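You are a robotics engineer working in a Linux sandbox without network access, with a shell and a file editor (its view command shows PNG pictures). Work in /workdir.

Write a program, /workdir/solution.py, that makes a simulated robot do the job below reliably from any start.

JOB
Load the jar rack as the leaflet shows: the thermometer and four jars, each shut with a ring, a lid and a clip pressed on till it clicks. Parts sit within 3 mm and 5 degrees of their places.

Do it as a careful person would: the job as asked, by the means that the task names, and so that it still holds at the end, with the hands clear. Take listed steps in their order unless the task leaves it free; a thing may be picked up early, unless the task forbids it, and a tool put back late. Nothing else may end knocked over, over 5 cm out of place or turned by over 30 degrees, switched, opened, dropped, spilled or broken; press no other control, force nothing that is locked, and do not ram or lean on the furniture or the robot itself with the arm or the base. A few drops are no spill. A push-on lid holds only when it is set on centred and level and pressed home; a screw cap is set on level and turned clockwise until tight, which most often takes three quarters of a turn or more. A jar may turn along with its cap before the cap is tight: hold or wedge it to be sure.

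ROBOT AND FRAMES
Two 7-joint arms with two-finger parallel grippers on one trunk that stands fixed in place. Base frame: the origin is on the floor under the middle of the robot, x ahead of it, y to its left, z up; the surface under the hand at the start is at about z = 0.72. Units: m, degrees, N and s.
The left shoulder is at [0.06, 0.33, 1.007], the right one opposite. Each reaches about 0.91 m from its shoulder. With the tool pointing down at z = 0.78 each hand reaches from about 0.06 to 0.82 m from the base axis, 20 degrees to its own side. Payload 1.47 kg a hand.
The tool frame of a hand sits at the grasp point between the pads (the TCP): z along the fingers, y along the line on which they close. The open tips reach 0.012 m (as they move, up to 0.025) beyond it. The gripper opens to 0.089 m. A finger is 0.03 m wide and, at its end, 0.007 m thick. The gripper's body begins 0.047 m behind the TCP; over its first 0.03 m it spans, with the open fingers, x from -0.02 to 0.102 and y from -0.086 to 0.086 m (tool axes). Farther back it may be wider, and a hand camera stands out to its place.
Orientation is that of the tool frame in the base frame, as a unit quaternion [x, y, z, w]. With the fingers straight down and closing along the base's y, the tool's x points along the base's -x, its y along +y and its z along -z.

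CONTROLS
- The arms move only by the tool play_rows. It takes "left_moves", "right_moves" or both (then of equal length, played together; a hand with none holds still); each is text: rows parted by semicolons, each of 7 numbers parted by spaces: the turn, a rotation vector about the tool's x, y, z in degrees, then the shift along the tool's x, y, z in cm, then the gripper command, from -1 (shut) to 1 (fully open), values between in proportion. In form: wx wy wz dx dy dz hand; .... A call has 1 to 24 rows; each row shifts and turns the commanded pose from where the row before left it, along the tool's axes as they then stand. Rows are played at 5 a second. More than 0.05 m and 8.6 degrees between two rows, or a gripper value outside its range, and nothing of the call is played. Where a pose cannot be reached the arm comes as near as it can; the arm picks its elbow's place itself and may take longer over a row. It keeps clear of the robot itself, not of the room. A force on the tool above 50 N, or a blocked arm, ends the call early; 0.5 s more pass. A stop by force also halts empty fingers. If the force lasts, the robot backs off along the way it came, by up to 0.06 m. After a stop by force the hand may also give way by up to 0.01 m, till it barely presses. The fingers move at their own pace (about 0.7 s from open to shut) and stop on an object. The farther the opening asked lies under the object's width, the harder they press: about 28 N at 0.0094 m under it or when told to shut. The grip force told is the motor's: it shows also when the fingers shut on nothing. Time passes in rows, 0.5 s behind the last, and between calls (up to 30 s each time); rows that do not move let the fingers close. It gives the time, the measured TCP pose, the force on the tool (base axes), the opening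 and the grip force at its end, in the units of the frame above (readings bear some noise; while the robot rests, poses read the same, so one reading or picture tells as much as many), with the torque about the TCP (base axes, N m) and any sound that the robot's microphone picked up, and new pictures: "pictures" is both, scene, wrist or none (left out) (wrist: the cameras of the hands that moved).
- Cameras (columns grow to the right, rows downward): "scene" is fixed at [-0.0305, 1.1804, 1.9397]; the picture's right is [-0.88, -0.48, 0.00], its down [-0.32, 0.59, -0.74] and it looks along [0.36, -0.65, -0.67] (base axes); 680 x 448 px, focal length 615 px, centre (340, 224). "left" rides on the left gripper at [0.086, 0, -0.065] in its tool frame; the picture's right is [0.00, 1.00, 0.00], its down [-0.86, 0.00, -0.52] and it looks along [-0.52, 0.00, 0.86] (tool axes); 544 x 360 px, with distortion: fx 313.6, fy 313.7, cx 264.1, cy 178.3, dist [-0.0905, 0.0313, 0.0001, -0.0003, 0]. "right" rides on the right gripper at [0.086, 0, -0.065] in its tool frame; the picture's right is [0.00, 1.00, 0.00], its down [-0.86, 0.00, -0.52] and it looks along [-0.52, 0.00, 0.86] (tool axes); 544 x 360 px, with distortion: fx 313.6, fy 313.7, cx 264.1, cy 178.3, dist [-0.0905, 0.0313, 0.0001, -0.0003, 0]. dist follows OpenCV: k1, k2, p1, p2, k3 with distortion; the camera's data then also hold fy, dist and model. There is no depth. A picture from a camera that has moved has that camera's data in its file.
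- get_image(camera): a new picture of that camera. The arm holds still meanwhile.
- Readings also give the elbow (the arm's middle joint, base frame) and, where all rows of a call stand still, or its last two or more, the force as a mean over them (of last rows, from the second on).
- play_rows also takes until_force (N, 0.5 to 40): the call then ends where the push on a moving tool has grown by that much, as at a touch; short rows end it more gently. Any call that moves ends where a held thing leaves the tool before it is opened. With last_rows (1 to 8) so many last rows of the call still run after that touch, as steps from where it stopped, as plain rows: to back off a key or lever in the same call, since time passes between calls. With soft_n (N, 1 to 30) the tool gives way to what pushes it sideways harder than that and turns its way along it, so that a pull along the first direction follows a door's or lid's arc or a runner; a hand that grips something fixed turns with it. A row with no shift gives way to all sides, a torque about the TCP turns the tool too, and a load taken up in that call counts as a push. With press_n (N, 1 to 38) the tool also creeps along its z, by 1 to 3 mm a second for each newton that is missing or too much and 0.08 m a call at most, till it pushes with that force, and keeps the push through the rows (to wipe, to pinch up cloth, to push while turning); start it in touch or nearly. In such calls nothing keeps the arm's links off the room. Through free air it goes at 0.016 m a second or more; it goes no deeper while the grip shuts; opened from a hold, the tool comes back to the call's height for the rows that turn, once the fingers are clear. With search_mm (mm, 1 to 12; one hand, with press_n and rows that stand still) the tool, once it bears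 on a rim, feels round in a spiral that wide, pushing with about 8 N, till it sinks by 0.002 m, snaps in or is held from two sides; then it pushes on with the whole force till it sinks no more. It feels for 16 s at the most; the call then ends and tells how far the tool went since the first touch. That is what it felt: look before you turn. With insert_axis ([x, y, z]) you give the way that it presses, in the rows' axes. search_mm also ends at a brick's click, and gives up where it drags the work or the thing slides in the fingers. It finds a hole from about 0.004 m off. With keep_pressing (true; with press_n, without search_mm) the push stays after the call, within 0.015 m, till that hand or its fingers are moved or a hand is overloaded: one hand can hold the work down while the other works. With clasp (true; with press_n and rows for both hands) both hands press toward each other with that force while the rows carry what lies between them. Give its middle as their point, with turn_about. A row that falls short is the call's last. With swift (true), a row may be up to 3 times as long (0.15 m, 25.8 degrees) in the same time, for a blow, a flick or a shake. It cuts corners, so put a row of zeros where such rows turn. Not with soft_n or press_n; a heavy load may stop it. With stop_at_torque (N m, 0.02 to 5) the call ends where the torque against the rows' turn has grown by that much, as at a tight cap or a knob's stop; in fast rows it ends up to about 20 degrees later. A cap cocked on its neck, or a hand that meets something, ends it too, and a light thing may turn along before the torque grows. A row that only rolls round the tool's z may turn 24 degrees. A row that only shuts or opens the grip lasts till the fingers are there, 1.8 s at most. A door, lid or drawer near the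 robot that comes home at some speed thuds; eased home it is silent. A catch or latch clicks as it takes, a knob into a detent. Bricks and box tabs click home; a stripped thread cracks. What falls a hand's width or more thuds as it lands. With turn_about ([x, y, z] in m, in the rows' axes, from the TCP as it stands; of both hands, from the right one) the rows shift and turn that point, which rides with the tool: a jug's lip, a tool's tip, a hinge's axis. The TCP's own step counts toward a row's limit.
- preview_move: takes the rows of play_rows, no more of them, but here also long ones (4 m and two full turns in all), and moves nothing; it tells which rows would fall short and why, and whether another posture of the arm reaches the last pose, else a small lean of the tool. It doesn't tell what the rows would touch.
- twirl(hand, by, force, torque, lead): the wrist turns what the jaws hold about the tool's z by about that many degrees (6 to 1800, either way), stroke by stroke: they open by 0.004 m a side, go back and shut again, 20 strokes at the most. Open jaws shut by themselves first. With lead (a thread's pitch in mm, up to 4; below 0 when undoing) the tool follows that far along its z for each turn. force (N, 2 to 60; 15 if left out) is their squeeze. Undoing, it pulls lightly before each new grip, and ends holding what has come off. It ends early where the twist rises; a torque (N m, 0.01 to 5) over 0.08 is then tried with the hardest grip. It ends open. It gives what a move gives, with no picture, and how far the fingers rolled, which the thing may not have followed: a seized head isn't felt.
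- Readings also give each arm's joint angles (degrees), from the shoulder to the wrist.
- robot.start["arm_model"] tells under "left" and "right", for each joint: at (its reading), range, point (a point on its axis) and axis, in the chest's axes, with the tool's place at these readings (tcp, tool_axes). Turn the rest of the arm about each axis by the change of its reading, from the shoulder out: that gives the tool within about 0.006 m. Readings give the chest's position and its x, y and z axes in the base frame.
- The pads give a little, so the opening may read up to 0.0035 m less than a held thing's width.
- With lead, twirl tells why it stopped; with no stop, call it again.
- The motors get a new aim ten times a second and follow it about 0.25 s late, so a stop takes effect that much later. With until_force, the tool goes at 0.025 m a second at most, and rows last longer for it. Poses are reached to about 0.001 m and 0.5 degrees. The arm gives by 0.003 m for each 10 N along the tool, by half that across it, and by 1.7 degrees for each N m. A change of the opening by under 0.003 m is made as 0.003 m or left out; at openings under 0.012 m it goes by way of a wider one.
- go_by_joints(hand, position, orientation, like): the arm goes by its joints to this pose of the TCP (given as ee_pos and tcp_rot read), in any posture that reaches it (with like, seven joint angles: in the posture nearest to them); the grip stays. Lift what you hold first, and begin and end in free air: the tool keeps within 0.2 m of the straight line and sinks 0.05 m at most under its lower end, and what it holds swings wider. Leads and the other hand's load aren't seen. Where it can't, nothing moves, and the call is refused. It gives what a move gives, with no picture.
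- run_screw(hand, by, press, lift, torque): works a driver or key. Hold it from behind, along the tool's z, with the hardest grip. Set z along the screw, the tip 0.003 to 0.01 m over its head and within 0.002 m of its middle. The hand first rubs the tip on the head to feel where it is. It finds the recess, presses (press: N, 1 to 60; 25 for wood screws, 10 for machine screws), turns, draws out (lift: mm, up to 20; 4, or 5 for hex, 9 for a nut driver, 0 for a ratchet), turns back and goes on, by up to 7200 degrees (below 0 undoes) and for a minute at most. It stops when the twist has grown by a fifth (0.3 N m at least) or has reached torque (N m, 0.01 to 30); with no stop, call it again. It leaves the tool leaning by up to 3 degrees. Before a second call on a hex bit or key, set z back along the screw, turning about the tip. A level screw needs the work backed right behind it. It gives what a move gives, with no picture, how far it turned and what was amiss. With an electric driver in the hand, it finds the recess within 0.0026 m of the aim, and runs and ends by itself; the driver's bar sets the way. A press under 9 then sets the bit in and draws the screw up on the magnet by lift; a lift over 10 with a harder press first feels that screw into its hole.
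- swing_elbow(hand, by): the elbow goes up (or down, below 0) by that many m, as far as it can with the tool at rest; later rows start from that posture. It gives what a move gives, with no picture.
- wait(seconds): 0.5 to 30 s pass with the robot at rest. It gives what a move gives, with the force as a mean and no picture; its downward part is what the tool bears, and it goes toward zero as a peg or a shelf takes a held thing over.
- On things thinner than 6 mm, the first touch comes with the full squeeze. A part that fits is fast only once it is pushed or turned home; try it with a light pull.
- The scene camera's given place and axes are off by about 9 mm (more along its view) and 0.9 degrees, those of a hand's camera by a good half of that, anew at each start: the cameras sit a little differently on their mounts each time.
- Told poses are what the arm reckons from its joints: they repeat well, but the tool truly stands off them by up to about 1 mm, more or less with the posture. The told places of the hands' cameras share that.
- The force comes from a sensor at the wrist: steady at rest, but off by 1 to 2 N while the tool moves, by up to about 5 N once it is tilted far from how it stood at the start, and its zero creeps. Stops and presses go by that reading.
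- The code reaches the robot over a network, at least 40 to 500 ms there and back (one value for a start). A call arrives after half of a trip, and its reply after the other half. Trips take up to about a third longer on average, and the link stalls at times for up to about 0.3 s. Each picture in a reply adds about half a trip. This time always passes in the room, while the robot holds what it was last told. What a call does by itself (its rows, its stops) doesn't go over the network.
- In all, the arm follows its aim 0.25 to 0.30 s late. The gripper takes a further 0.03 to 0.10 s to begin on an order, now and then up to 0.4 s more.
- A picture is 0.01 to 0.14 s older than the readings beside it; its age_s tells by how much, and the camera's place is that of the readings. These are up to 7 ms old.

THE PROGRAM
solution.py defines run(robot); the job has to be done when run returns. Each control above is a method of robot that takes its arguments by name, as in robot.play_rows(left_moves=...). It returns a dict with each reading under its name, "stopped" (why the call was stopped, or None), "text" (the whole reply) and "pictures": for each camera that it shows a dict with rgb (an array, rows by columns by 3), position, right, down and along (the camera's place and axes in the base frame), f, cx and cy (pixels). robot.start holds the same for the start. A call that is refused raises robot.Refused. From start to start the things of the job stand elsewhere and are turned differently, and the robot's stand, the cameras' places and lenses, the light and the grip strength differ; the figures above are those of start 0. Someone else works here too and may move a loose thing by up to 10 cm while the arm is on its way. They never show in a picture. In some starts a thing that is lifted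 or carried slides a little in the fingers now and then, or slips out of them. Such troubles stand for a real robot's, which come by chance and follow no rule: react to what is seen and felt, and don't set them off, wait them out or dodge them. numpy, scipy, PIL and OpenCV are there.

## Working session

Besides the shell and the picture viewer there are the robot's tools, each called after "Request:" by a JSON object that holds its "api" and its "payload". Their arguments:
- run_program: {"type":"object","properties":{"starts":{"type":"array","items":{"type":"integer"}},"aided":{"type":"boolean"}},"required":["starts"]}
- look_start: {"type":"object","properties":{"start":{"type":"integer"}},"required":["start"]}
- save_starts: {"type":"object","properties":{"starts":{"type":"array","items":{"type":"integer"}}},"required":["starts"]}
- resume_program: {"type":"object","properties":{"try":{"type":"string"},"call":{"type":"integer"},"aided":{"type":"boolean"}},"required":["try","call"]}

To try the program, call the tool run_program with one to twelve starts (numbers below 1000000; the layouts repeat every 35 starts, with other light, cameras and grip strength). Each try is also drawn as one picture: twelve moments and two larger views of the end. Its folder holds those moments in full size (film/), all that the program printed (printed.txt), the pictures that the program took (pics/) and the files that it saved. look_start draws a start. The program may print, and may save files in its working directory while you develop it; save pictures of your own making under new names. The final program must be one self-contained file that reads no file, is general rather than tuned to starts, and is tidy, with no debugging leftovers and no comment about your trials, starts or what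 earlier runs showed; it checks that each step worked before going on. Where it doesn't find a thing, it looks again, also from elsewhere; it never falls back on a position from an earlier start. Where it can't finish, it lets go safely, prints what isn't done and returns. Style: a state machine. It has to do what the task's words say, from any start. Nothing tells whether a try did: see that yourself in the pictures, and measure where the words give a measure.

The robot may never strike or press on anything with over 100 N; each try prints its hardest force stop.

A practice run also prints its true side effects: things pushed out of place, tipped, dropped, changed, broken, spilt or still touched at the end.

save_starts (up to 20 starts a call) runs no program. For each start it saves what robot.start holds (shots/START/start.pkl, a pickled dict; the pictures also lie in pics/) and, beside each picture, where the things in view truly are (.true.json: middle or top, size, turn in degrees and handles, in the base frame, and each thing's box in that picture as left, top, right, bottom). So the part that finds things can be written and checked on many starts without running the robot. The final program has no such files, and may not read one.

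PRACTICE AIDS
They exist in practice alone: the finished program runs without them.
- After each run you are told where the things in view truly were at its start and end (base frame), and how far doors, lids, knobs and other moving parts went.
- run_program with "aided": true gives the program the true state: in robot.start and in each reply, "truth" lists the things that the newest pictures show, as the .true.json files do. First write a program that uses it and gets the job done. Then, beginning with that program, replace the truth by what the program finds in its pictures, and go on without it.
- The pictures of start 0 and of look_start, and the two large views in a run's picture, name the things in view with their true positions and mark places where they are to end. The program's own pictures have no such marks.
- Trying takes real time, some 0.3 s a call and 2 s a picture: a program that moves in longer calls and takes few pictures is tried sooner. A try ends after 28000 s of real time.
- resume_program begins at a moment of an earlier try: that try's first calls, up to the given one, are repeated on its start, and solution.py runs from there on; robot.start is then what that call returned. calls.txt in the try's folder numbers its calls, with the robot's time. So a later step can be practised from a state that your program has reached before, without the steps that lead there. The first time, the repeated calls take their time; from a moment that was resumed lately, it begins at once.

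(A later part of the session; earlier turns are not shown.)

View /workdir/out/a.png

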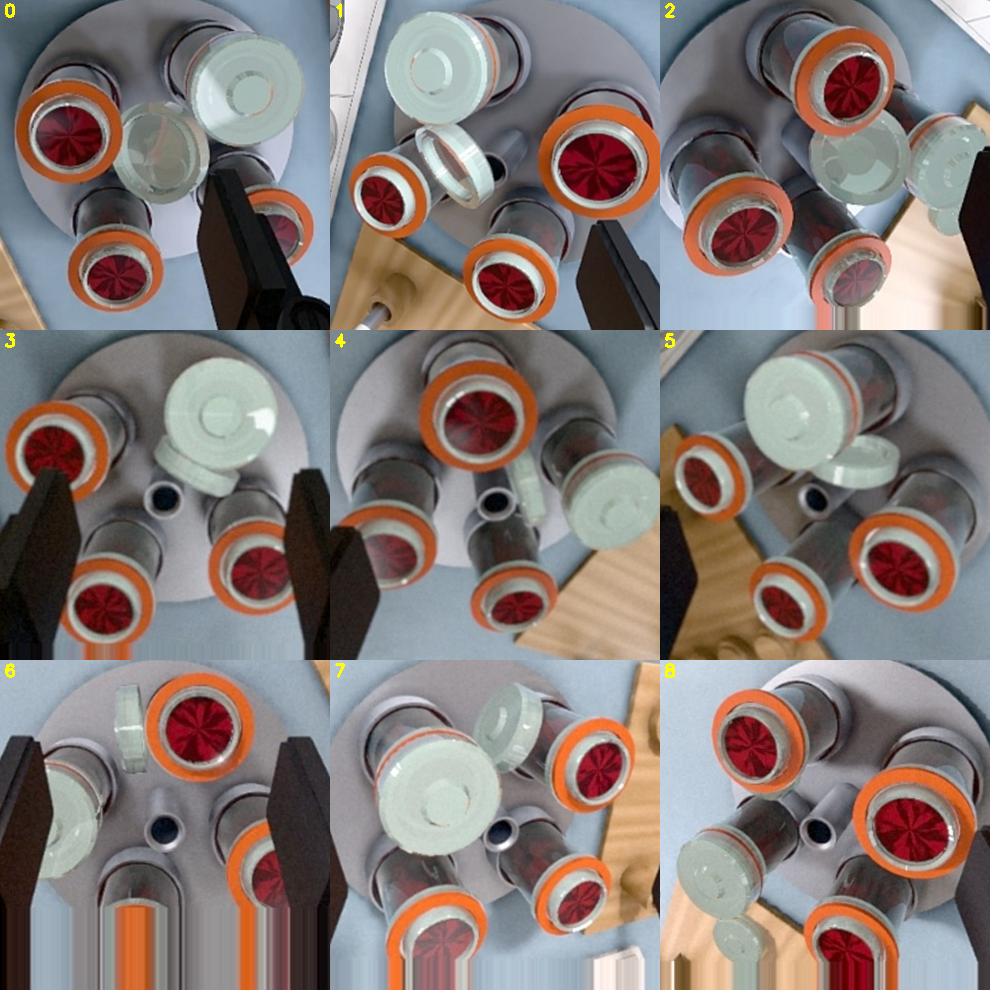

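```bash
cd /workdir; grep "would me" runs/036_start131/log.txt | head -1 | cut -c100-; grep -h -m1 -A12 "clip slipped" runs/036_start131/log.txt | cut -c1-100 | head -0; n=$(grep -n "clip slipped" runs/036_start131/log.txt | head -1 | cut -d: -f1); sed -n "$((n-8)),$((n+40))p" runs/036_start131/log.txt | grep -v "look\|CHOOSE\|INSPECT" | sed -E 's/ +/ /g' | cut -c1-140
```

```text
ach, approached as far as the arm can: row 1 (row 1: the arm would mee
GRASP #488 t=1138 cpu=315
 #491 swing_elbow 0.0871609339930477 [392. 99.6 814.9] F [ 0.1 -0.4 -0.6] gap 88.4/0.00 0.00N 
 narrow clip 0.62 (399.1 87.4 726.0) t90.0 y-150.0 ERR [ 0.1 -0.6 0. ] t90 y-150.0
 #495 play_rows [392.4 99.5 740.9] F [-1. -1.1 2.5] gap 80.3/80.30 0.10N 
 left -3.7 
 #497 play_rows [392.6 99.4 743.6] F [0.2 0. 0.8] gap 60.1/50.80 23.80N 
 #498 play_rows [392.6 98.9 813.5] F [ 0.2 -0.2 -0.4] gap 50.4/50.80 0.10N stopped in row 7 (right hand): the held thing left the tool; stop
 TROUBLE the clip slipped out of the fingers
RECOVER #498 t=1158 cpu=316
SEARCH #501 t=1163 cpu=316
 find_parts clip 0.69 (424.9 66.5 726.0) t90.0 y-136.0 ERR [-0.1 -0.5 -0. ] t90 y-136.0
 find_parts clip 0.72 (425.2 66.6 726.0) t90.0 y-135.8 ERR [ 0.2 -0.4 -0. ] t90 y-136.0
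 refit clip 0.72 (425.3 66.6 726.0) t90.0 y-135.8 ERR [ 0.3 -0.4 -0. ] t90 y-136.0
SEARCH #509 t=1179 cpu=323
 MOVE clip 0.72 (425.3 66.6 726.0) t90.0 y-135.8 ERR [ 0.3 -0.4 -0. ] t90 y-136.0 right hold 1 60>-30 seat 2 [672.9 109.4 811. ] t0 held [-9
GRASP #513 t=1187 cpu=327
 narrow clip 0.60 (425.3 66.2 726.0) t90.0 y-136.0 ERR [ 0.3 -0.8 -0. ] t90 y-136.0
 #518 play_rows [416.4 77.2 740.8] F [-0.7 -1.1 2.4] gap 80.9/80.30 1.40N 
 left -3.0 
 #520 play_rows [415.9 78.2 743.6] F [-1.1 0.5 2.4] gap 60.1/50.80 23.70N 
CARRY #521 t=1206 cpu=328
 narrow clip 0.69 (671.1 108.9 880.0) t0.7 y96.9 ERR [-0.9 -0.1 -2. ] t1 y97.0
 narrow clip 0.66 (672.0 109.1 878.6) t10.3 y96.7 ERR [ 0. 0.1 -3.4] t1 y97.0
 narrow clip 0.65 (672.0 108.9 878.6) t10.3 y98.0 ERR [ 0. -0.1 -3.4] t1 y97.0
 load [-7.9 -0. 21.8] change [ 1.6 -0. 0.7] [ 0.4 0.7 -0.1]
 narrow rack 0.40 (633.8 61.9 720.0) t0.0 y97.3 ERR [ -1.2 -0.1 -31. ] t0 y-83.0
 narrow lid 0.51 (672.1 110.0 809.7) t0.0 ERR [-0.9 0. -0.3] t0 y-34.0
PUT #524 t=1215 cpu=328
 #525 play_rows [654.8 108.5 895.6] F [ 0. -0.3 -0.4] gap 60.1/50.80 23.70N 
 #526 play_rows [655.5 108.9 826. ] F [-0.2 -0.7 0.7] gap 60.1/50.80 23.20N stopped in row 14 (right hand): the force on the tool change
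 left -0.5 touch
 #527 play_rows [655.1 109.1 825.8] F [-0.6 -0.7 4.7] gap 60.1/50.80 23.60N 
 #528 play_rows [655.4 109.3 825.6] F [-1.6 -1.9 9.2] gap 60.1/50.80 23.80N 
```

```bash
cd /workdir; wc -l src/*; ls; ls dev
```

```text
   117 src/a_base.py
   168 src/b_arm.py
   294 src/c_view.py
   185 src/d_kinds.py
   370 src/e_find.py
   338 src/f_plan.py
   659 src/g_job.py
  2131 total
dev
out
pics
runs
shots
solution.py
src
start0
cal4.npy
cal_m4.pkl
collect1.py
collect2.py
data.py
drops.py
dv.py
ed.py
exp_head.py
exp_head2.py
geo.py
geo4.pkl
items.py
jarsonly.py
kin0.py
lg
lib0.py
ll
m1.py
m10.py
m2.py
m3.py
m4.py
m5.py
m6.py
m7.py
m8.py
m9.py
meas.py
mk.py
mkres.py
nopress.py
off.py
par.sh
par2.sh
prof.py
pv.py
r
resume.py
rings.py
sheet.py
supp.py
t1.py
t10.py
t11.py
t12.py
t13.py
t2.py
t3.py
t4.py
t5.py
t6.py
t7.py
t8.py
t9.py
truths.py
wrap.py
```

```bash
cd /workdir; cat src/a_base.py src/b_arm.py
```

```text
"""Loads the jar rack as its leaflet shows: jars, rings, lids, clips, thermometer.

The hand cameras find the parts by fitting edge models, a height map keeps the
hands clear of everything else, and a state machine takes one part at a time to
its seat and checks it there. Units are metres, radians and newtons.
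"""
from contextlib import suppress
from dataclasses import dataclass
from functools import cache, cached_property, partial
from itertools import product
from operator import attrgetter

import cv2
import numpy as np
from scipy import ndimage
from scipy.linalg import block_diag, eigh
from scipy.spatial.transform import Rotation

X, Y, Z = np.eye(3)
DEG = np.pi / 180


def dot(a, b):
    return np.einsum("...i,...i", a, b)


def unit(v):
    return v / np.maximum(np.sqrt(dot(v, v)), 1e-12)[..., None]


def ramp(value, off, on):
    return np.clip((value - off) / (on - off), 0, 1)


def turn(axis, angle):
    """Rotation matrices about an axis; the angle may be an array."""
    vectors = np.asarray(angle, float)[..., None] * axis
    return Rotation.from_rotvec(vectors.reshape(-1, 3)).as_matrix().reshape(vectors.shape + (3,))


def rotvec(rot):
    return Rotation.from_matrix(rot.reshape(-1, 3, 3)).as_rotvec().reshape(rot.shape[:-1])


def wrapped(angle):
    return (angle + np.pi) % (2 * np.pi) - np.pi


def spin_of(rot):
    """The part of a rotation that is about z."""
    return np.arctan2(rot[..., 1, 0] - rot[..., 0, 1], rot[..., 0, 0] + rot[..., 1, 1])


def aligning(a, b):
    """The least rotation that takes direction a to direction b."""
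    axis = np.cross(a, b)
    return turn(unit(axis), np.arctan2(np.linalg.norm(axis), a @ b))


def pose(rot, pos):
    """Homogeneous transforms from (stacks of) rotations and positions."""
    rot, pos = np.asarray(rot, float), np.asarray(pos, float)
    out = np.zeros(np.broadcast_shapes(rot.shape[:-2], pos.shape[:-1]) + (4, 4))
    out[..., :3, :3], out[..., :3, 3], out[..., 3, 3] = rot, pos, 1
    return out


def apply(frame, points):
    return points @ np.swapaxes(frame[..., :3, :3], -1, -2) + frame[..., None, :3, 3]


def shifted(frame, by):
    return pose(frame[..., :3, :3], place_of(frame) + by)


def place_of(frame):
    return frame[..., :3, 3]


def tilt_of(frame):
    return np.arccos(np.clip(frame[..., 2, 2], -1, 1))


def angle_between(a, b):
    return np.linalg.norm(rotvec(a[:3, :3].T @ b[:3, :3]))


def apart(a, b):
    """Horizontal distance between points."""
    return np.linalg.norm(np.asarray(a)[..., :2] - np.asarray(b)[..., :2], axis=-1)


def grid(*axes):
    return np.stack(np.meshgrid(*axes, indexing="ij"), -1).reshape(-1, len(axes))


def around(reach, step):
    count = round(reach / step)
    return np.arange(-count, count + 1) * step


def spaced(low, high, step):
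    return np.linspace(low, high, 1 + int(np.ceil((high - low) / step)))


def motion(step):
    """Transforms from rows of a shift and a rotation vector."""
    return pose(turn(step[..., 3:], 1.0), step[..., :3])


class Trouble(Exception):
    """A step did not work out; the state machine looks again and goes on."""


class OutOfReach(Trouble):
    """An arm came to the end of its reach or of a joint."""


# ---------------------------------------------------------------- the arms

FULL_GAP = 0.0889
CAMERA_MOUNT = pose(Rotation.from_matrix(np.array(
    [[0, 1, 0], [-0.8552, 0, -0.5183], [-0.5183, 0, 0.8552]]).T).as_matrix(), [0.086, 0, -0.065])
WRIST = pose(np.eye(3), [0, 0, -0.25])
FINGERS_DOWN = np.diag([1.0, -1.0, -1.0])


def tip_depth(gap):
    """How far the finger tips reach beyond the TCP; they swing on 55 mm links."""
    return np.sqrt(0.055 ** 2 - (0.0355 - (FULL_GAP - gap) / 2) ** 2) - 0.030


def raised(swing, lean, roll=0.0):
    """Joint angles with the hand high and pointing down, and the upper arm at a small lean."""
    return np.array([swing, lean, 0, 97 * DEG - lean, 0, 83 * DEG, roll])


class Arm:
    """One arm: its kinematics, and the pose and opening that it was last told."""

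    def __init__(self, robot, side):
        self.robot, self.side, self.reading = robot, side, robot.start
        model = robot.start["arm_model"][side]
        origin, chest = np.array(robot.start["chest position"]), np.array(robot.start["chest axes"])
        self.at, self.limits = np.radians(model["at"]), np.radians(model["range"])
        self.points = origin + np.array(model["point"]) @ chest
        self.axes = unit(np.array(model["axis"]) @ chest)
        self.tool = pose(Rotation.from_matrix((np.array(model["tool_axes"]) @ chest).T).as_matrix(),
                         origin + np.array(model["tcp"]) @ chest)
        self.skews = np.cross(np.eye(3)[None], self.axes[:, None])
        self.shoulder = self.points[0]
        self.outward = np.sign(self.shoulder[1])
        self.aim = self.measured
        self.gap, self.clicks, self.trail = FULL_GAP, 0, []

    def read(self, name):
        return np.array(self.reading[f"{self.side}_{name}"])

    @property
    def measured(self):
        return pose(Rotation.from_quat(self.read("tcp_rot")).as_matrix(), self.read("ee_pos"))

    @property
    def joints(self):
        return np.radians(self.read("joint angles"))

    @property
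    def wound_up(self):
        """Whether rows have let the joints drift round against each other, or have flipped the wrist."""
        q = self.joints
        return (abs(q[2]) > 80 * DEG or abs(q[4]) > (70 if q[5] < 0 and self.aim[2, 2] < -0.2 else 120) * DEG
                or np.abs(q[:, None] - self.limits).min() < 8 * DEG)

    def tool_at(self, q):
        return self.forward(q[None])[0][0]

    def forward(self, q):
        """Tool poses, joint places and joint axes for rows of joint angles."""
        change = q - self.at
        rot, shift = np.tile(np.eye(3), (len(q), 1, 1)), np.zeros((len(q), 3))
        points, axes = [], []
        for i, skew in enumerate(self.skews):
            points.append(rot @ self.points[i] + shift)
            axes.append(rot @ self.axes[i])
            angle = change[:, i, None, None]
            rot = rot @ (np.eye(3) + np.sin(angle) * skew + (1 - np.cos(angle)) * (skew @ skew))
            shift = points[-1] - rot @ self.points[i]
        return pose(rot, shift) @ self.tool, np.stack(points, 1), np.stack(axes, 1)

    def solve(self, tools):
        """Elbow-up joint angles for tool poses, and how much each strains the arm (inf: no way)."""
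        way = place_of(tools @ WRIST) - self.shoulder
        q = np.tile([0, 0.4, 0, 1.8, 0, 0.9, 0], (len(tools), 1))
        q[:, 0] = np.arctan2(way[:, 1], way[:, 0]) * self.axes[0, 2]
        now, _, axes = self.forward(q)
        q[:, 6] = spin_of(np.linalg.inv(now) @ tools) * np.sign(dot(axes[:, 6], now[:, :3, 2]))
        for pull in np.geomspace(0.05, 0.001, 18):
            now, points, axes = self.forward(q)
            error = np.c_[place_of(tools) - place_of(now),
                          0.3 * rotvec(tools[:, :3, :3] @ np.swapaxes(now[:, :3, :3], 1, 2))]
            slope = np.concatenate([np.cross(axes, place_of(now)[:, None] - points), 0.3 * axes], 2)
            rest = pull ** 2 * np.array([0, 0, 1, 0, 0.15, 0, 0])
            normal = slope @ np.swapaxes(slope, 1, 2) + np.diag(rest + 2e-4)
            step = np.linalg.solve(normal, slope @ error[..., None] - (rest * q)[..., None])[..., 0]
            q += step * np.minimum(1, 0.5 / np.maximum(np.abs(step).max(1, keepdims=True), 1e-9))
            q[:, 3] = np.maximum(q[:, 3], 35 * DEG)
        q[:, 6] = wrapped(q[:, 6])
        room = np.minimum(q - self.limits[:, 0], self.limits[:, 1] - q).min(1)
        stretch = np.linalg.norm(points[:, 4] - self.shoulder, axis=1)
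        strain = (np.clip((stretch - 0.60) / 0.03, 0, None) ** 2 + np.clip(1 - room / 0.6, 0, None) ** 2
                  + 0.5 * q[:, 2] ** 2 + 0.3 * q[:, 4] ** 2 + ramp(q[:, 5], 0.4, 0))
        good = (np.linalg.norm(error, axis=1) < 0.001) & (room > 12 * DEG) & (stretch < 0.640)
        return q, np.where(good, strain, np.inf)

    def route(self, goal):
        """Poses on the way to a goal. The wrist goes straight, and the tool turns about the vertical whichever
        way round the joints allow, so that what is upright at both ends stays upright between them.
        To and from a level tool the joints turn evenly instead, which keeps the wrist from flipping."""
        tools = self.forward(np.linspace(self.joints, self.solve(goal[None])[0][0], 30))[0]
        if max(self.aim[2, 2], goal[2, 2]) > -0.1 and angle_between(self.aim, goal) > 45 * DEG:
            return tools
        swept = rotvec(tools[1:, :3, :3] @ np.swapaxes(tools[:-1, :3, :3], 1, 2))[:, 2].sum()
        change = goal[:3, :3] @ self.aim[:3, :3].T
        spin = swept + wrapped(spin_of(change) - swept)
        lean = rotvec(turn(Z, -spin) @ change)
        angle, distance = np.hypot(spin, np.linalg.norm(lean)), np.linalg.norm(place_of(goal - self.aim))
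        share = np.linspace(0, 1, 2 + int(max(angle / (7.5 * DEG), distance / 0.03)))
        wrists = np.linspace(place_of(self.aim @ WRIST), place_of(goal @ WRIST), len(share))
        return pose(turn(Z, share * spin) @ turn(lean, share) @ self.aim[:3, :3], wrists) @ np.linalg.inv(WRIST)

    def play(self, goals=(), gap=None, step=0.04, rest=0, **options):
        """Takes the tool through the poses in straight lines. Returns why it stopped, or None.

        After a stop, the trail holds the last poses on the way, latest first.
        """
        self.gap = self.gap if gap is None else gap
        grip = np.clip(2 * self.gap / FULL_GAP - 1, -1, 1)
        path = [self.aim]
        for goal in goals:
            first = path[-1]
            shift, twist = place_of(goal) - place_of(first), rotvec(first[:3, :3].T @ goal[:3, :3])
            count = int(np.ceil(max(np.linalg.norm(shift) / step, np.linalg.norm(twist) / (8 * DEG), 1e-6)))
            path += [pose(first[:3, :3] @ turn(twist, part), place_of(first) + part * shift)
                     for part in np.arange(1, count + 1) / count]
        path += [path[-1]] * (rest if len(goals) else max(rest, 1))
        for first in range(0, len(path) - 1, 24):
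            part = path[first:first + 25]
            rows = [np.linalg.inv(a) @ b for a, b in zip(part, part[1:])]
            text = ";".join(" ".join(f"{v:.4f}" for v in [*rotvec(row[:3, :3]) / DEG, *100 * place_of(row), grip])
                            for row in rows)
            self.reading = self.robot.play_rows(**{self.side + "_moves": text}, pictures="none", **options)
            self.clicks += "snap" in self.reading["text"]
            stopped = self.reading["stopped"] or ("out of reach" in self.reading["text"] and "out of reach")
            if stopped:
                self.aim = self.measured
                reached = first + np.argmin(np.linalg.norm((part - self.aim)[:, :3] * (0.2, 0.2, 0.2, 1), axis=(1, 2)))
                self.trail = path[:max(reached, 1)][::-1][:2]
                return stopped
            self.aim = part[-1]
        return None

    def jump(self, q, splits=2):
        """Goes to a posture by the joints; where the robot finds no way, by way of the posture halfway there."""
        tool = self.tool_at(q)
        try:
            self.reading = self.robot.go_by_joints(
                hand=self.side, position=place_of(tool).tolist(), like=np.degrees(q).tolist(),
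                orientation=Rotation.from_matrix(tool[:3, :3]).as_quat().tolist())
        except self.robot.Refused as refusal:
            if not splits:
                raise Trouble(f"the {self.side} arm can't get there: {refusal}") from None
            self.jump((self.joints + q) / 2, splits - 1)
            self.jump(q, splits - 1)
        self.aim = self.measured if self.reading["stopped"] else tool
        if self.reading["stopped"]:
            raise Trouble(f"the {self.side} arm was stopped: {self.reading['stopped']}")


def tool_for_view(eye, target, heading):
    """Tool poses that put the hand camera at eye, facing target, its picture's top toward heading."""
    along = unit(target - eye)
    right = turn(Z, heading) @ -Y
    right = unit(right - along * np.sum(right * along, -1, keepdims=True))
    return pose(np.stack([right, np.cross(along, right), along], -1), eye) @ np.linalg.inv(CAMERA_MOUNT)
```

```bash
cd /workdir; cat src/f_plan.py
```

```text
# ---------------------------------------------------------------- room for the hand

HOVER = 0.07
HAND_BODY = np.concatenate([solid.skin(0.016) for solid in (
    Block((-22, 33), (-52, 52), (-100, -47)), Block((-38, 40), (-52, 52), (-145, -100)),
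    Block((-57, -30), (-18, 18), (-120, -72)), Block((38, 72), (-15, 15), (-125, -90)),
    Block((72, 103), (-15, 15), (-100, -59)), Block((103, 116), (-15, 15), (-100, -75)),
    Drum(42, (-200, -145)), Drum(55, (-300, -200)))])


@cache
def hand_cloud(width, slack):
    """The hand while it opens from a width by a slack a side: points, and the room they need beside and below."""
    fingers = finger_solids(width, slack)
    gap = 1000 * (width + 2 * slack)
    knuckles = [Block((-10, 10), sorted((side * 500 * width, side * (58 + gap / 3))), (-75, -24 - 370 * width))
                for side in (-1, 1)]
    return [(np.concatenate([solid.skin(0.004) for solid in fingers[::3]]), 0.0015, 0.0),
            (np.concatenate([solid.skin(0.007) for solid in fingers[1::3] + fingers[2::3] + knuckles]), 0.003, 0.002),
            (HAND_BODY, 0.0075, 0.003)]


def backed_off(tools, by=0.02):
    """Tool poses drawn back along the pads, as nearly upward as may be."""
    closing = tools[..., :3, 1]
    return shifted(tools, by * unit(Z - closing * closing[..., 2:]))


class Ground:
    """The height of everything on the table, as a map."""
    CELL = 0.0015
    XS, YS = np.arange(0.05, 1.2, CELL), around(0.95, CELL)

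    def __init__(self, clutter, things=()):
        self.height = np.broadcast_to(clutter, (len(self.XS), len(self.YS))).astype(np.float32)
        self.widened = [self.height]
        for thing in things:
            solids, inverse = thing.kind.shape.solids, np.linalg.inv(thing.frame)
            i, j = self.cells(apply(thing.frame, np.concatenate([solid.corners for solid in solids])))
            rows, columns = slice(max(i.min() - 1, 0), i.max() + 2), slice(max(j.min() - 1, 0), j.max() + 2)
            tops, patch = grid(self.XS[rows], self.YS[columns], [TABLE + 0.5]), self.height[rows, columns]
            hit = first_hit(solids, apply(inverse, tops), apply(inverse, tops - 0.5 * Z), -0.0002)
            patch[:] = np.maximum(patch, TABLE + 0.5 - 0.0002 - 0.5 * hit.reshape(patch.shape))

    def cells(self, points):
        return tuple(np.clip((points[..., i] - axis[0]) / self.CELL + 0.5, 0, len(axis) - 1).astype(int)
                     for i, axis in enumerate((self.XS, self.YS)))

    def under(self, points, margin):
        """The greatest height within a margin of each point."""
        steps = round(margin / self.CELL)
        while len(self.widened) <= steps:
            brush = cv2.getStructuringElement(cv2.MORPH_CROSS if len(self.widened) % 2 == 0 else cv2.MORPH_RECT, (3, 3))
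            self.widened.append(cv2.dilate(self.widened[-1], brush))
        return self.widened[steps][self.cells(points)]

    def clearance(self, tools, cloud):
        """How far each pose could sink before the cloud lacks room; only the sign counts once it is below zero."""
        room = np.full(len(tools), np.inf)
        for points, beside, below in cloud:
            alive = np.flatnonzero(room > 0)
            for first in range(0, len(alive), 200):
                part = alive[first:first + 200]
                places = apply(tools[part], points)
                room[part] = np.minimum(room[part], np.min(places[..., 2] - self.under(places, beside), 1) - below)
        return room

    def room_to_grip(self, tools, width, slack):
        """The hand's clearance at gripping poses and on its way into them."""
        room = self.clearance(tools, hand_cloud(width, slack))
        slanted = (room > 0) & (np.abs(tools[:, 2, 1]) > 0.1)
        room[slanted] = np.minimum(room[slanted], self.clearance(backed_off(tools[slanted]), hand_cloud(width, slack)))
        return room

    def strain(self, arm, tools):
        """As Arm.solve, but also without a way where the forearm would come near something."""
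        q, strain = arm.solve(tools)
        joints = arm.forward(q)[1]
        forearm = joints[:, 4, None] + np.linspace(0, 1, 7)[:, None] * (joints[:, 3] - joints[:, 4])[:, None]
        clear = np.all(forearm[..., 2] - 0.07 > self.under(forearm, 0.045), 1)
        return q, np.where(clear, strain, np.inf)

    def open_spots(self, count=7):
        """Flat places with much room round them, within easy reach."""
        height = self.height[::4, ::4]
        brush = cv2.getStructuringElement(cv2.MORPH_ELLIPSE, (21, 21))
        flat = (cv2.dilate(height, brush) - cv2.erode(height, brush) < 0.001) & (height < BOARD + 0.001)
        room = ndimage.distance_transform_edt(height < BOARD + 0.004) * 4 * self.CELL
        spots = np.c_[grid(self.XS[::4], self.YS[::4]), height.ravel()]
        merit = np.where(flat, np.minimum(room, 0.16), -np.inf).ravel() - 0.3 * apart(spots, (0.5, 0))
        found = []
        while len(found) < count and np.isfinite(merit.max()):
            found.append(spots[np.argmax(merit)])
            merit[apart(spots, found[-1]) < 0.12] = -np.inf
        return found


TABLE_SPOTS = grid(Ground.XS[::4], Ground.YS[::4], [TABLE]).reshape(len(Ground.XS[::4]), -1, 3)


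def bare_table(views):
    return np.any([(view.paint("table", pixels) > 0.3) & view.sees(pixels)
                   for view in views for pixels in [view.project(TABLE_SPOTS)]], 0)


def table_ends(views):
    """The least and the greatest y at which the table is seen; walls and cupboards may stand beyond."""
    depth = ndimage.binary_opening(bare_table(views), np.ones((5, 5))).sum(0) * 4 * Ground.CELL
    return Ground.YS[::4][depth > 0.06][[0, -1]]


def find_clutter(views, things):
    """Heights for whatever else covers the table, and for all that is not seen to be table."""
    known = Ground(TABLE, things).under(TABLE_SPOTS, 0.012) > TABLE + 0.001
    covered = ndimage.binary_opening(~(known | bare_table(views)), np.ones((5, 5)))
    rise = np.minimum(ndimage.distance_transform_edt(covered) * 4 * Ground.CELL * 0.8, 0.05)
    return TABLE + np.kron(rise, np.ones((4, 4)))[:len(Ground.XS), :len(Ground.YS)]


# ---------------------------------------------------------------- grips

@dataclass(eq=False)
class Hold:
    """Two faces of a thing for the pads (sizes in mm).

    The jaws close along the axis across the middle; the hand comes from the given angles round that axis.
    The face holds samples of the faces, of which the pads should cover as many as wanted.
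    The hold bears the thing up to the given tilt.
    """
    axis: np.ndarray
    middle: tuple
    width: float
    face: np.ndarray
    wanted: int
    angles: range
    cost: float = 0.0
    seats: bool = True
    tilt: float = 181


def rim_hold(width, low, high, wanted, angles, **more):
    return Hold(Y, (0, 0, (low + high) / 2), width, grid([0], [0], np.arange(low + 0.25, high, 0.5)),
                2 * wanted, angles, **more)


RING_DEPTH = 0.004
BLOCK_SIDE = grid(around(10, 2), [0], np.arange(10, 21, 2))
HOLDS = {
    JAR: [rim_hold(54, 25, 30, 5, range(-40, 41, 10), tilt=25),
          rim_hold(48, -22, 18, 24, range(-150, 151, 10), cost=0.5)],
    RING: [rim_hold(54, -1.5, 1.5, 3, range(-35, 36, 7))],
    LID: [rim_hold(54, -8, 2.6, 8, range(-40, 41, 8)), rim_hold(54, -8, 2.6, 8, range(150, 211, 10), seats=False)],
    CLIP: [Hold(Y, (0, 0, 15), 12, BLOCK_SIDE, 45, range(-40, 41, 10)),
           Hold(X, (0, 0, -3), 60.3, grid([0], around(5, 1), np.arange(-19, 10, 2)), 50, range(-180, 180, 10), 0.5),
           Hold(Z, (0, 0, 15), 12.4, grid(around(10, 2), around(5, 1), [15]), 70,
                (*range(-140, -39, 10), *range(40, 141, 10)), cost=0.3, seats=False),
           Hold(Y, (0, 0, 15), 12, BLOCK_SIDE, 45, range(140, 221, 10), cost=1, seats=False),
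           Hold(X, (28.95, 0, -5), 2.4, grid([29], around(5, 1), np.arange(-14, 6, 2)), 60, range(40, 321, 10),
                cost=3.5, seats=False)],
    THERMOMETER: [rim_hold(17.8, 53, 65, 11, range(-40, 41, 10)),
                  rim_hold(15, 15, 45, 20, range(-120, 121, 10), cost=1)]}


def tried(tools, failures):
    """How often each pose, or one much like it, has failed."""
    return sum((np.linalg.norm(place_of(tools) - place_of(failure), axis=1) < 0.02)
               & (np.sum(tools[:, :3, :3] * failure[:3, :3], (1, 2)) > 2.85) for failure in failures)


class Grips:
    """All grips on a kind of thing: the tool's pose in the thing's frame, the hold, and how poor the grip is."""

    def __init__(self, kind):
        turns, rows = [], []
        places = grid(around(12, 4), (-6, -3, 0, 2, 4, 6, 8, 11, 14, 18)) / 1000
        for index, hold in enumerate(HOLDS[kind]):
            width, front = hold.width / 1000, X if hold.axis is Z else -Z
            for angle, flip in product(hold.angles, (1,) if kind.spins or hold.axis is Y else (1, -1)):
                closing, along = flip * hold.axis, turn(hold.axis, angle * DEG) @ front
                rot = np.c_[np.cross(closing, along), closing, along]
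                middles = np.c_[places[:, 0], 0 * places[:, 0], tip_depth(width) - places[:, 1]]
                tools = pose(rot, np.array(hold.middle) / 1000 - middles @ rot.T)
                x, _, z = np.moveaxis(apply(np.linalg.inv(tools), hold.face / 1000), -1, 0)
                cover = np.sum((np.abs(x) < 0.013) & (np.abs(tip_depth(width) - 0.014 - z) < 0.013), 1) / hold.wanted
                skin = apply(np.linalg.inv(tools), kind.shape.skin)
                blocked = np.any([np.all((skin > solid.low + 0.0004) & (skin < solid.high - 0.0004), -1).any(1)
                                  for solid in finger_solids(width + 0.0004, 0.003) + [PALM]], 0)
                cost = hold.cost + 2 * np.clip(1 - cover, 0, 1) ** 2 + (places[:, 0] / 0.025) ** 2
                if kind is RING:
                    cost += 400 * np.abs(places[:, 1] - RING_DEPTH) + ramp(np.abs(places[:, 0]), 0.005, 0.013)
                if kind in (RING, LID):
                    cost += ramp(np.abs(unit(place_of(tools @ CAMERA_MOUNT))[:, 2]), np.cos(55 * DEG), np.cos(75 * DEG))
                rows += [(tool, len(turns), index, poor) for tool, poor, good
                         in zip(tools, cost, (cover > 0.35) & ~blocked) if good]
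                turns.append(pose(rot, np.array(hold.middle) / 1000 - 0.012 * along))
        self.kind, self.turns = kind, np.array(turns)
        self.tools, self.turn, self.hold, self.cost = map(np.array, zip(*rows))
        self.seats = np.array([hold.seats for hold in HOLDS[kind]])[self.hold]
        self.spins = pose(headings(15 if kind.spins else 180), 0 * Z)

    def options(self, frames, arms, ground, failures=()):
        """The cost of each grip for each resting pose and arm, and the spin of the thing that gives it."""
        frames = frames[:, None] @ self.spins
        rough = frames[:, :, None] @ self.turns
        down = rough[..., 2, 2] < -np.cos(66 * DEG)
        down &= np.abs(rough[..., 2, 1]) < np.sin(42 * DEG)
        strain = np.full((len(arms),) + down.shape, np.inf)
        for own, arm in zip(strain, arms):
            near = down & (np.linalg.norm(place_of(rough @ WRIST) - arm.shoulder, axis=-1) < 0.72)
            if near.any():
                own[near] = ground.strain(arm, shifted(rough[near], 0.04 * Z))[1]
        grazing_view = ramp(-rough[..., 2, 0], np.sin(45 * DEG), np.sin(60 * DEG))
        strain = (strain + 0.8 * (1 + rough[..., 2, 2]) + 2 * rough[..., 2, 1] ** 2 + 3 * grazing_view)[..., self.turn]
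        cramp = np.full(strain.shape[1:], np.inf)
        for index, hold in enumerate(HOLDS[self.kind]):
            borne = tilt_of(frames)[..., None] < hold.tilt * DEG
            which = np.nonzero(np.isfinite(strain).any(0) & (self.hold == index) & borne)
            tools = frames[which[:2]] @ self.tools[which[2]]
            room = ground.room_to_grip(tools, hold.width / 1000, SLACKS[-1])
            fits = room > 0.0007
            cost = np.where(fits, 0.8 * ramp(room, 0.0025, 0.0007), np.inf)
            cost[fits] += 0.5 * (ground.room_to_grip(tools[fits], hold.width / 1000, SLACKS[1]) < 0.0007)
            cramp[which] = cost + 1.5 * tried(tools, failures)
        cost = np.moveaxis(strain + cramp, 0, 1)
        return cost.min(2), cost.argmin(2)


PALM = Block((-25, 36), (-55, 55), (-100, -43))
SLACKS = 0.010, 0.0065, 0.0035
grips_on = cache(Grips)


@dataclass(eq=False)
class Move:
    """One pick and place: to a seat, to a free spot for a better grip (no seat), or to the other hand (no target)."""
    thing: Thing
    arm: Arm
    hold: Hold
    grip: np.ndarray
    source: np.ndarray
    target: np.ndarray = None
    seat: int = None


def levelled(thing):
    """The thing's frame; if it is round, spun so that its x is level."""
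    frame = thing.frame
    if not thing.kind.spins or tilt_of(frame) < 0.01:
        return frame
    level = unit(np.cross(Z, frame[:3, 2]))
    return pose(np.c_[level, np.cross(frame[:3, 2], level), frame[:3, 2]], thing.place)


def stages_for(kind, ground):
    """Poses in which a kind of part may be set down for a while."""
    return np.concatenate([shifted(kind.resting(turns, spot[2]), spot * (1, 1, 0))
                           for spot in ground.open_spots() for turns in kind.stands])


def plan_move(things, seats, arms, ground_without, failures):
    """The first move of the cheapest way to bring one of the things to one of the seats, or None."""
    kind, ground = things[0].kind, ground_without(None)
    grips = grips_on(kind)
    step_cost = 2 + grips.cost
    sources = np.array([levelled(thing) for thing in things])
    picks, pick_spins = map(np.concatenate, zip(*[grips.options(source[None], arms, ground_without(thing), failures)
                                                  for thing, source in zip(things, sources)]))
    targets = np.array(list(seats.values()))
    places, place_spins = grips.options(shifted(targets, kind.drop * Z), arms, ground, failures)
    places = np.where(grips.seats, places, np.inf)
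    hardest = np.argsort(-np.minimum(places.min((1, 2)), 99) * np.isfinite(places.min((1, 2))))[0]
    onward = np.where(np.arange(len(targets)) == hardest, 0, np.inf)
    if np.min(picks.min(0) + places[hardest] + step_cost) > 5:
        stages = stages_for(kind, ground)
        more, more_spins = grips.options(stages, arms, ground, failures)
        targets, places, place_spins = (np.concatenate(both) for both in
                                        ((targets, stages), (places, more), (place_spins, more_spins)))
        onward = np.r_[onward, np.full(len(stages), np.inf)]
        for _ in range(3):
            ahead = np.min(places + onward[:, None, None], 0) + step_cost
            onward[len(seats):] = np.min(more + ahead, (1, 2))
    ahead = places + onward[:, None, None]
    total = picks + np.where((kind is LID) & ~grips.seats, 9, ahead.min(0)) + step_cost
    if not np.isfinite(total.min()):
        return None
    thing, arm, grip = np.unravel_index(np.argmin(total), total.shape)
    target = np.argmin(ahead[:, arm, grip])
    move = Move(things[thing], arms[arm], HOLDS[kind][grips.hold[grip]], grips.tools[grip],
                sources[thing] @ grips.spins[pick_spins[thing, arm, grip]])
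    if np.isfinite(ahead[target, arm, grip]):
        move.target = targets[target] @ grips.spins[place_spins[target, arm, grip]]
        move.seat = list(seats)[target] if target < len(seats) else None
    return move


def plan_hand_over(load, giver, taker, ground):
    """Poses in which two hands face each other round a lid, with their jaws crosswise."""
    turns = turn(Z, np.radians((-30, 0, 30)))[:, None] @ turn(X, giver.outward * np.pi / 2) @ headings(15)
    frames = pose(turns.reshape(-1, 1, 3, 3), grid((0.45, 0.55, 0.65), [0], (1.0, 1.1))).reshape(-1, 4, 4)
    offers = frames @ np.linalg.inv(load.frame)
    closing = np.linalg.inv(load.frame)[:3, 1] * (1, 1, 0)
    grip = pose(np.c_[unit(closing), np.cross(-Z, unit(closing)), -Z], (tip_depth(0.054) - 0.0055) * Z)
    cost = 0
    for arm, tools in (giver, offers), (taker, frames @ grip), (taker, frames @ shifted(grip, HOVER * Z)):
        clear = ground.clearance(tools, hand_cloud(FULL_GAP, 0.0)) > 0.03
        cost += np.where(clear, ground.strain(arm, tools)[1], np.inf)
    if not np.isfinite(cost.min()):
        raise Trouble("no way to turn the lid over")
    return offers[np.argmin(cost)], grip


def plan_press(clip, arms, ground):
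    """The arm and the pose at which the lowest edge of its shut finger tips bears on the middle of a clip's top."""
    heading, lean = (grid(range(0, 360, 15), range(-50, 51, 10)) * DEG).T
    turns = turn(Z, heading) @ FINGERS_DOWN @ turn(Y, lean)
    edges = np.outer(-0.013 * np.sign(lean), X) + tip_depth(0) * Z
    tools = pose(turns, clip.place + 0.0212 * Z - dot(turns, edges[:, None]))
    cost = np.abs(lean) + 2 * np.abs(turns[:, :, 2] @ clip.frame[:3, 1])
    cost[ground.room_to_grip(tools, 0.0, SLACKS[-1]) < 0.002] = np.inf
    cost = cost + [ground.strain(arm, shifted(tools, 0.04 * Z))[1] for arm in arms]
    if not np.isfinite(cost.min()):
        raise Trouble("no way to press on the clip")
    arm, best = np.unravel_index(np.argmin(cost), cost.shape)
    return arms[arm], tools[best]


def plan_set_down(load, move, ground, failures):
    """The tool's pose that puts a load back, or else on a free spot; or None."""
    frames = np.concatenate([move.source[None], stages_for(load.kind, ground)])[:, None] @ grips_on(load.kind).spins
    tools, width = frames.reshape(-1, 4, 4) @ np.linalg.inv(load.frame), move.hold.width / 1000
    cost = 2.0 * (np.arange(len(tools)) >= frames.shape[1]) + tools[:, 2, 2] + 9 * tried(tools, failures)
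    cost += 6 * (ground.room_to_grip(tools, width, SLACKS[-1]) < -0.001)
    fits = (tools[:, 2, 2] < -0.4) & (ground.room_to_grip(shifted(tools, 0.015 * Z), width, SLACKS[-1]) > 0)
    cost[fits] += ground.strain(move.arm, shifted(tools[fits], HOVER * Z))[1]
    cost[~fits] = np.inf
    return tools[np.argmin(cost)] if np.isfinite(cost.min()) else None
```

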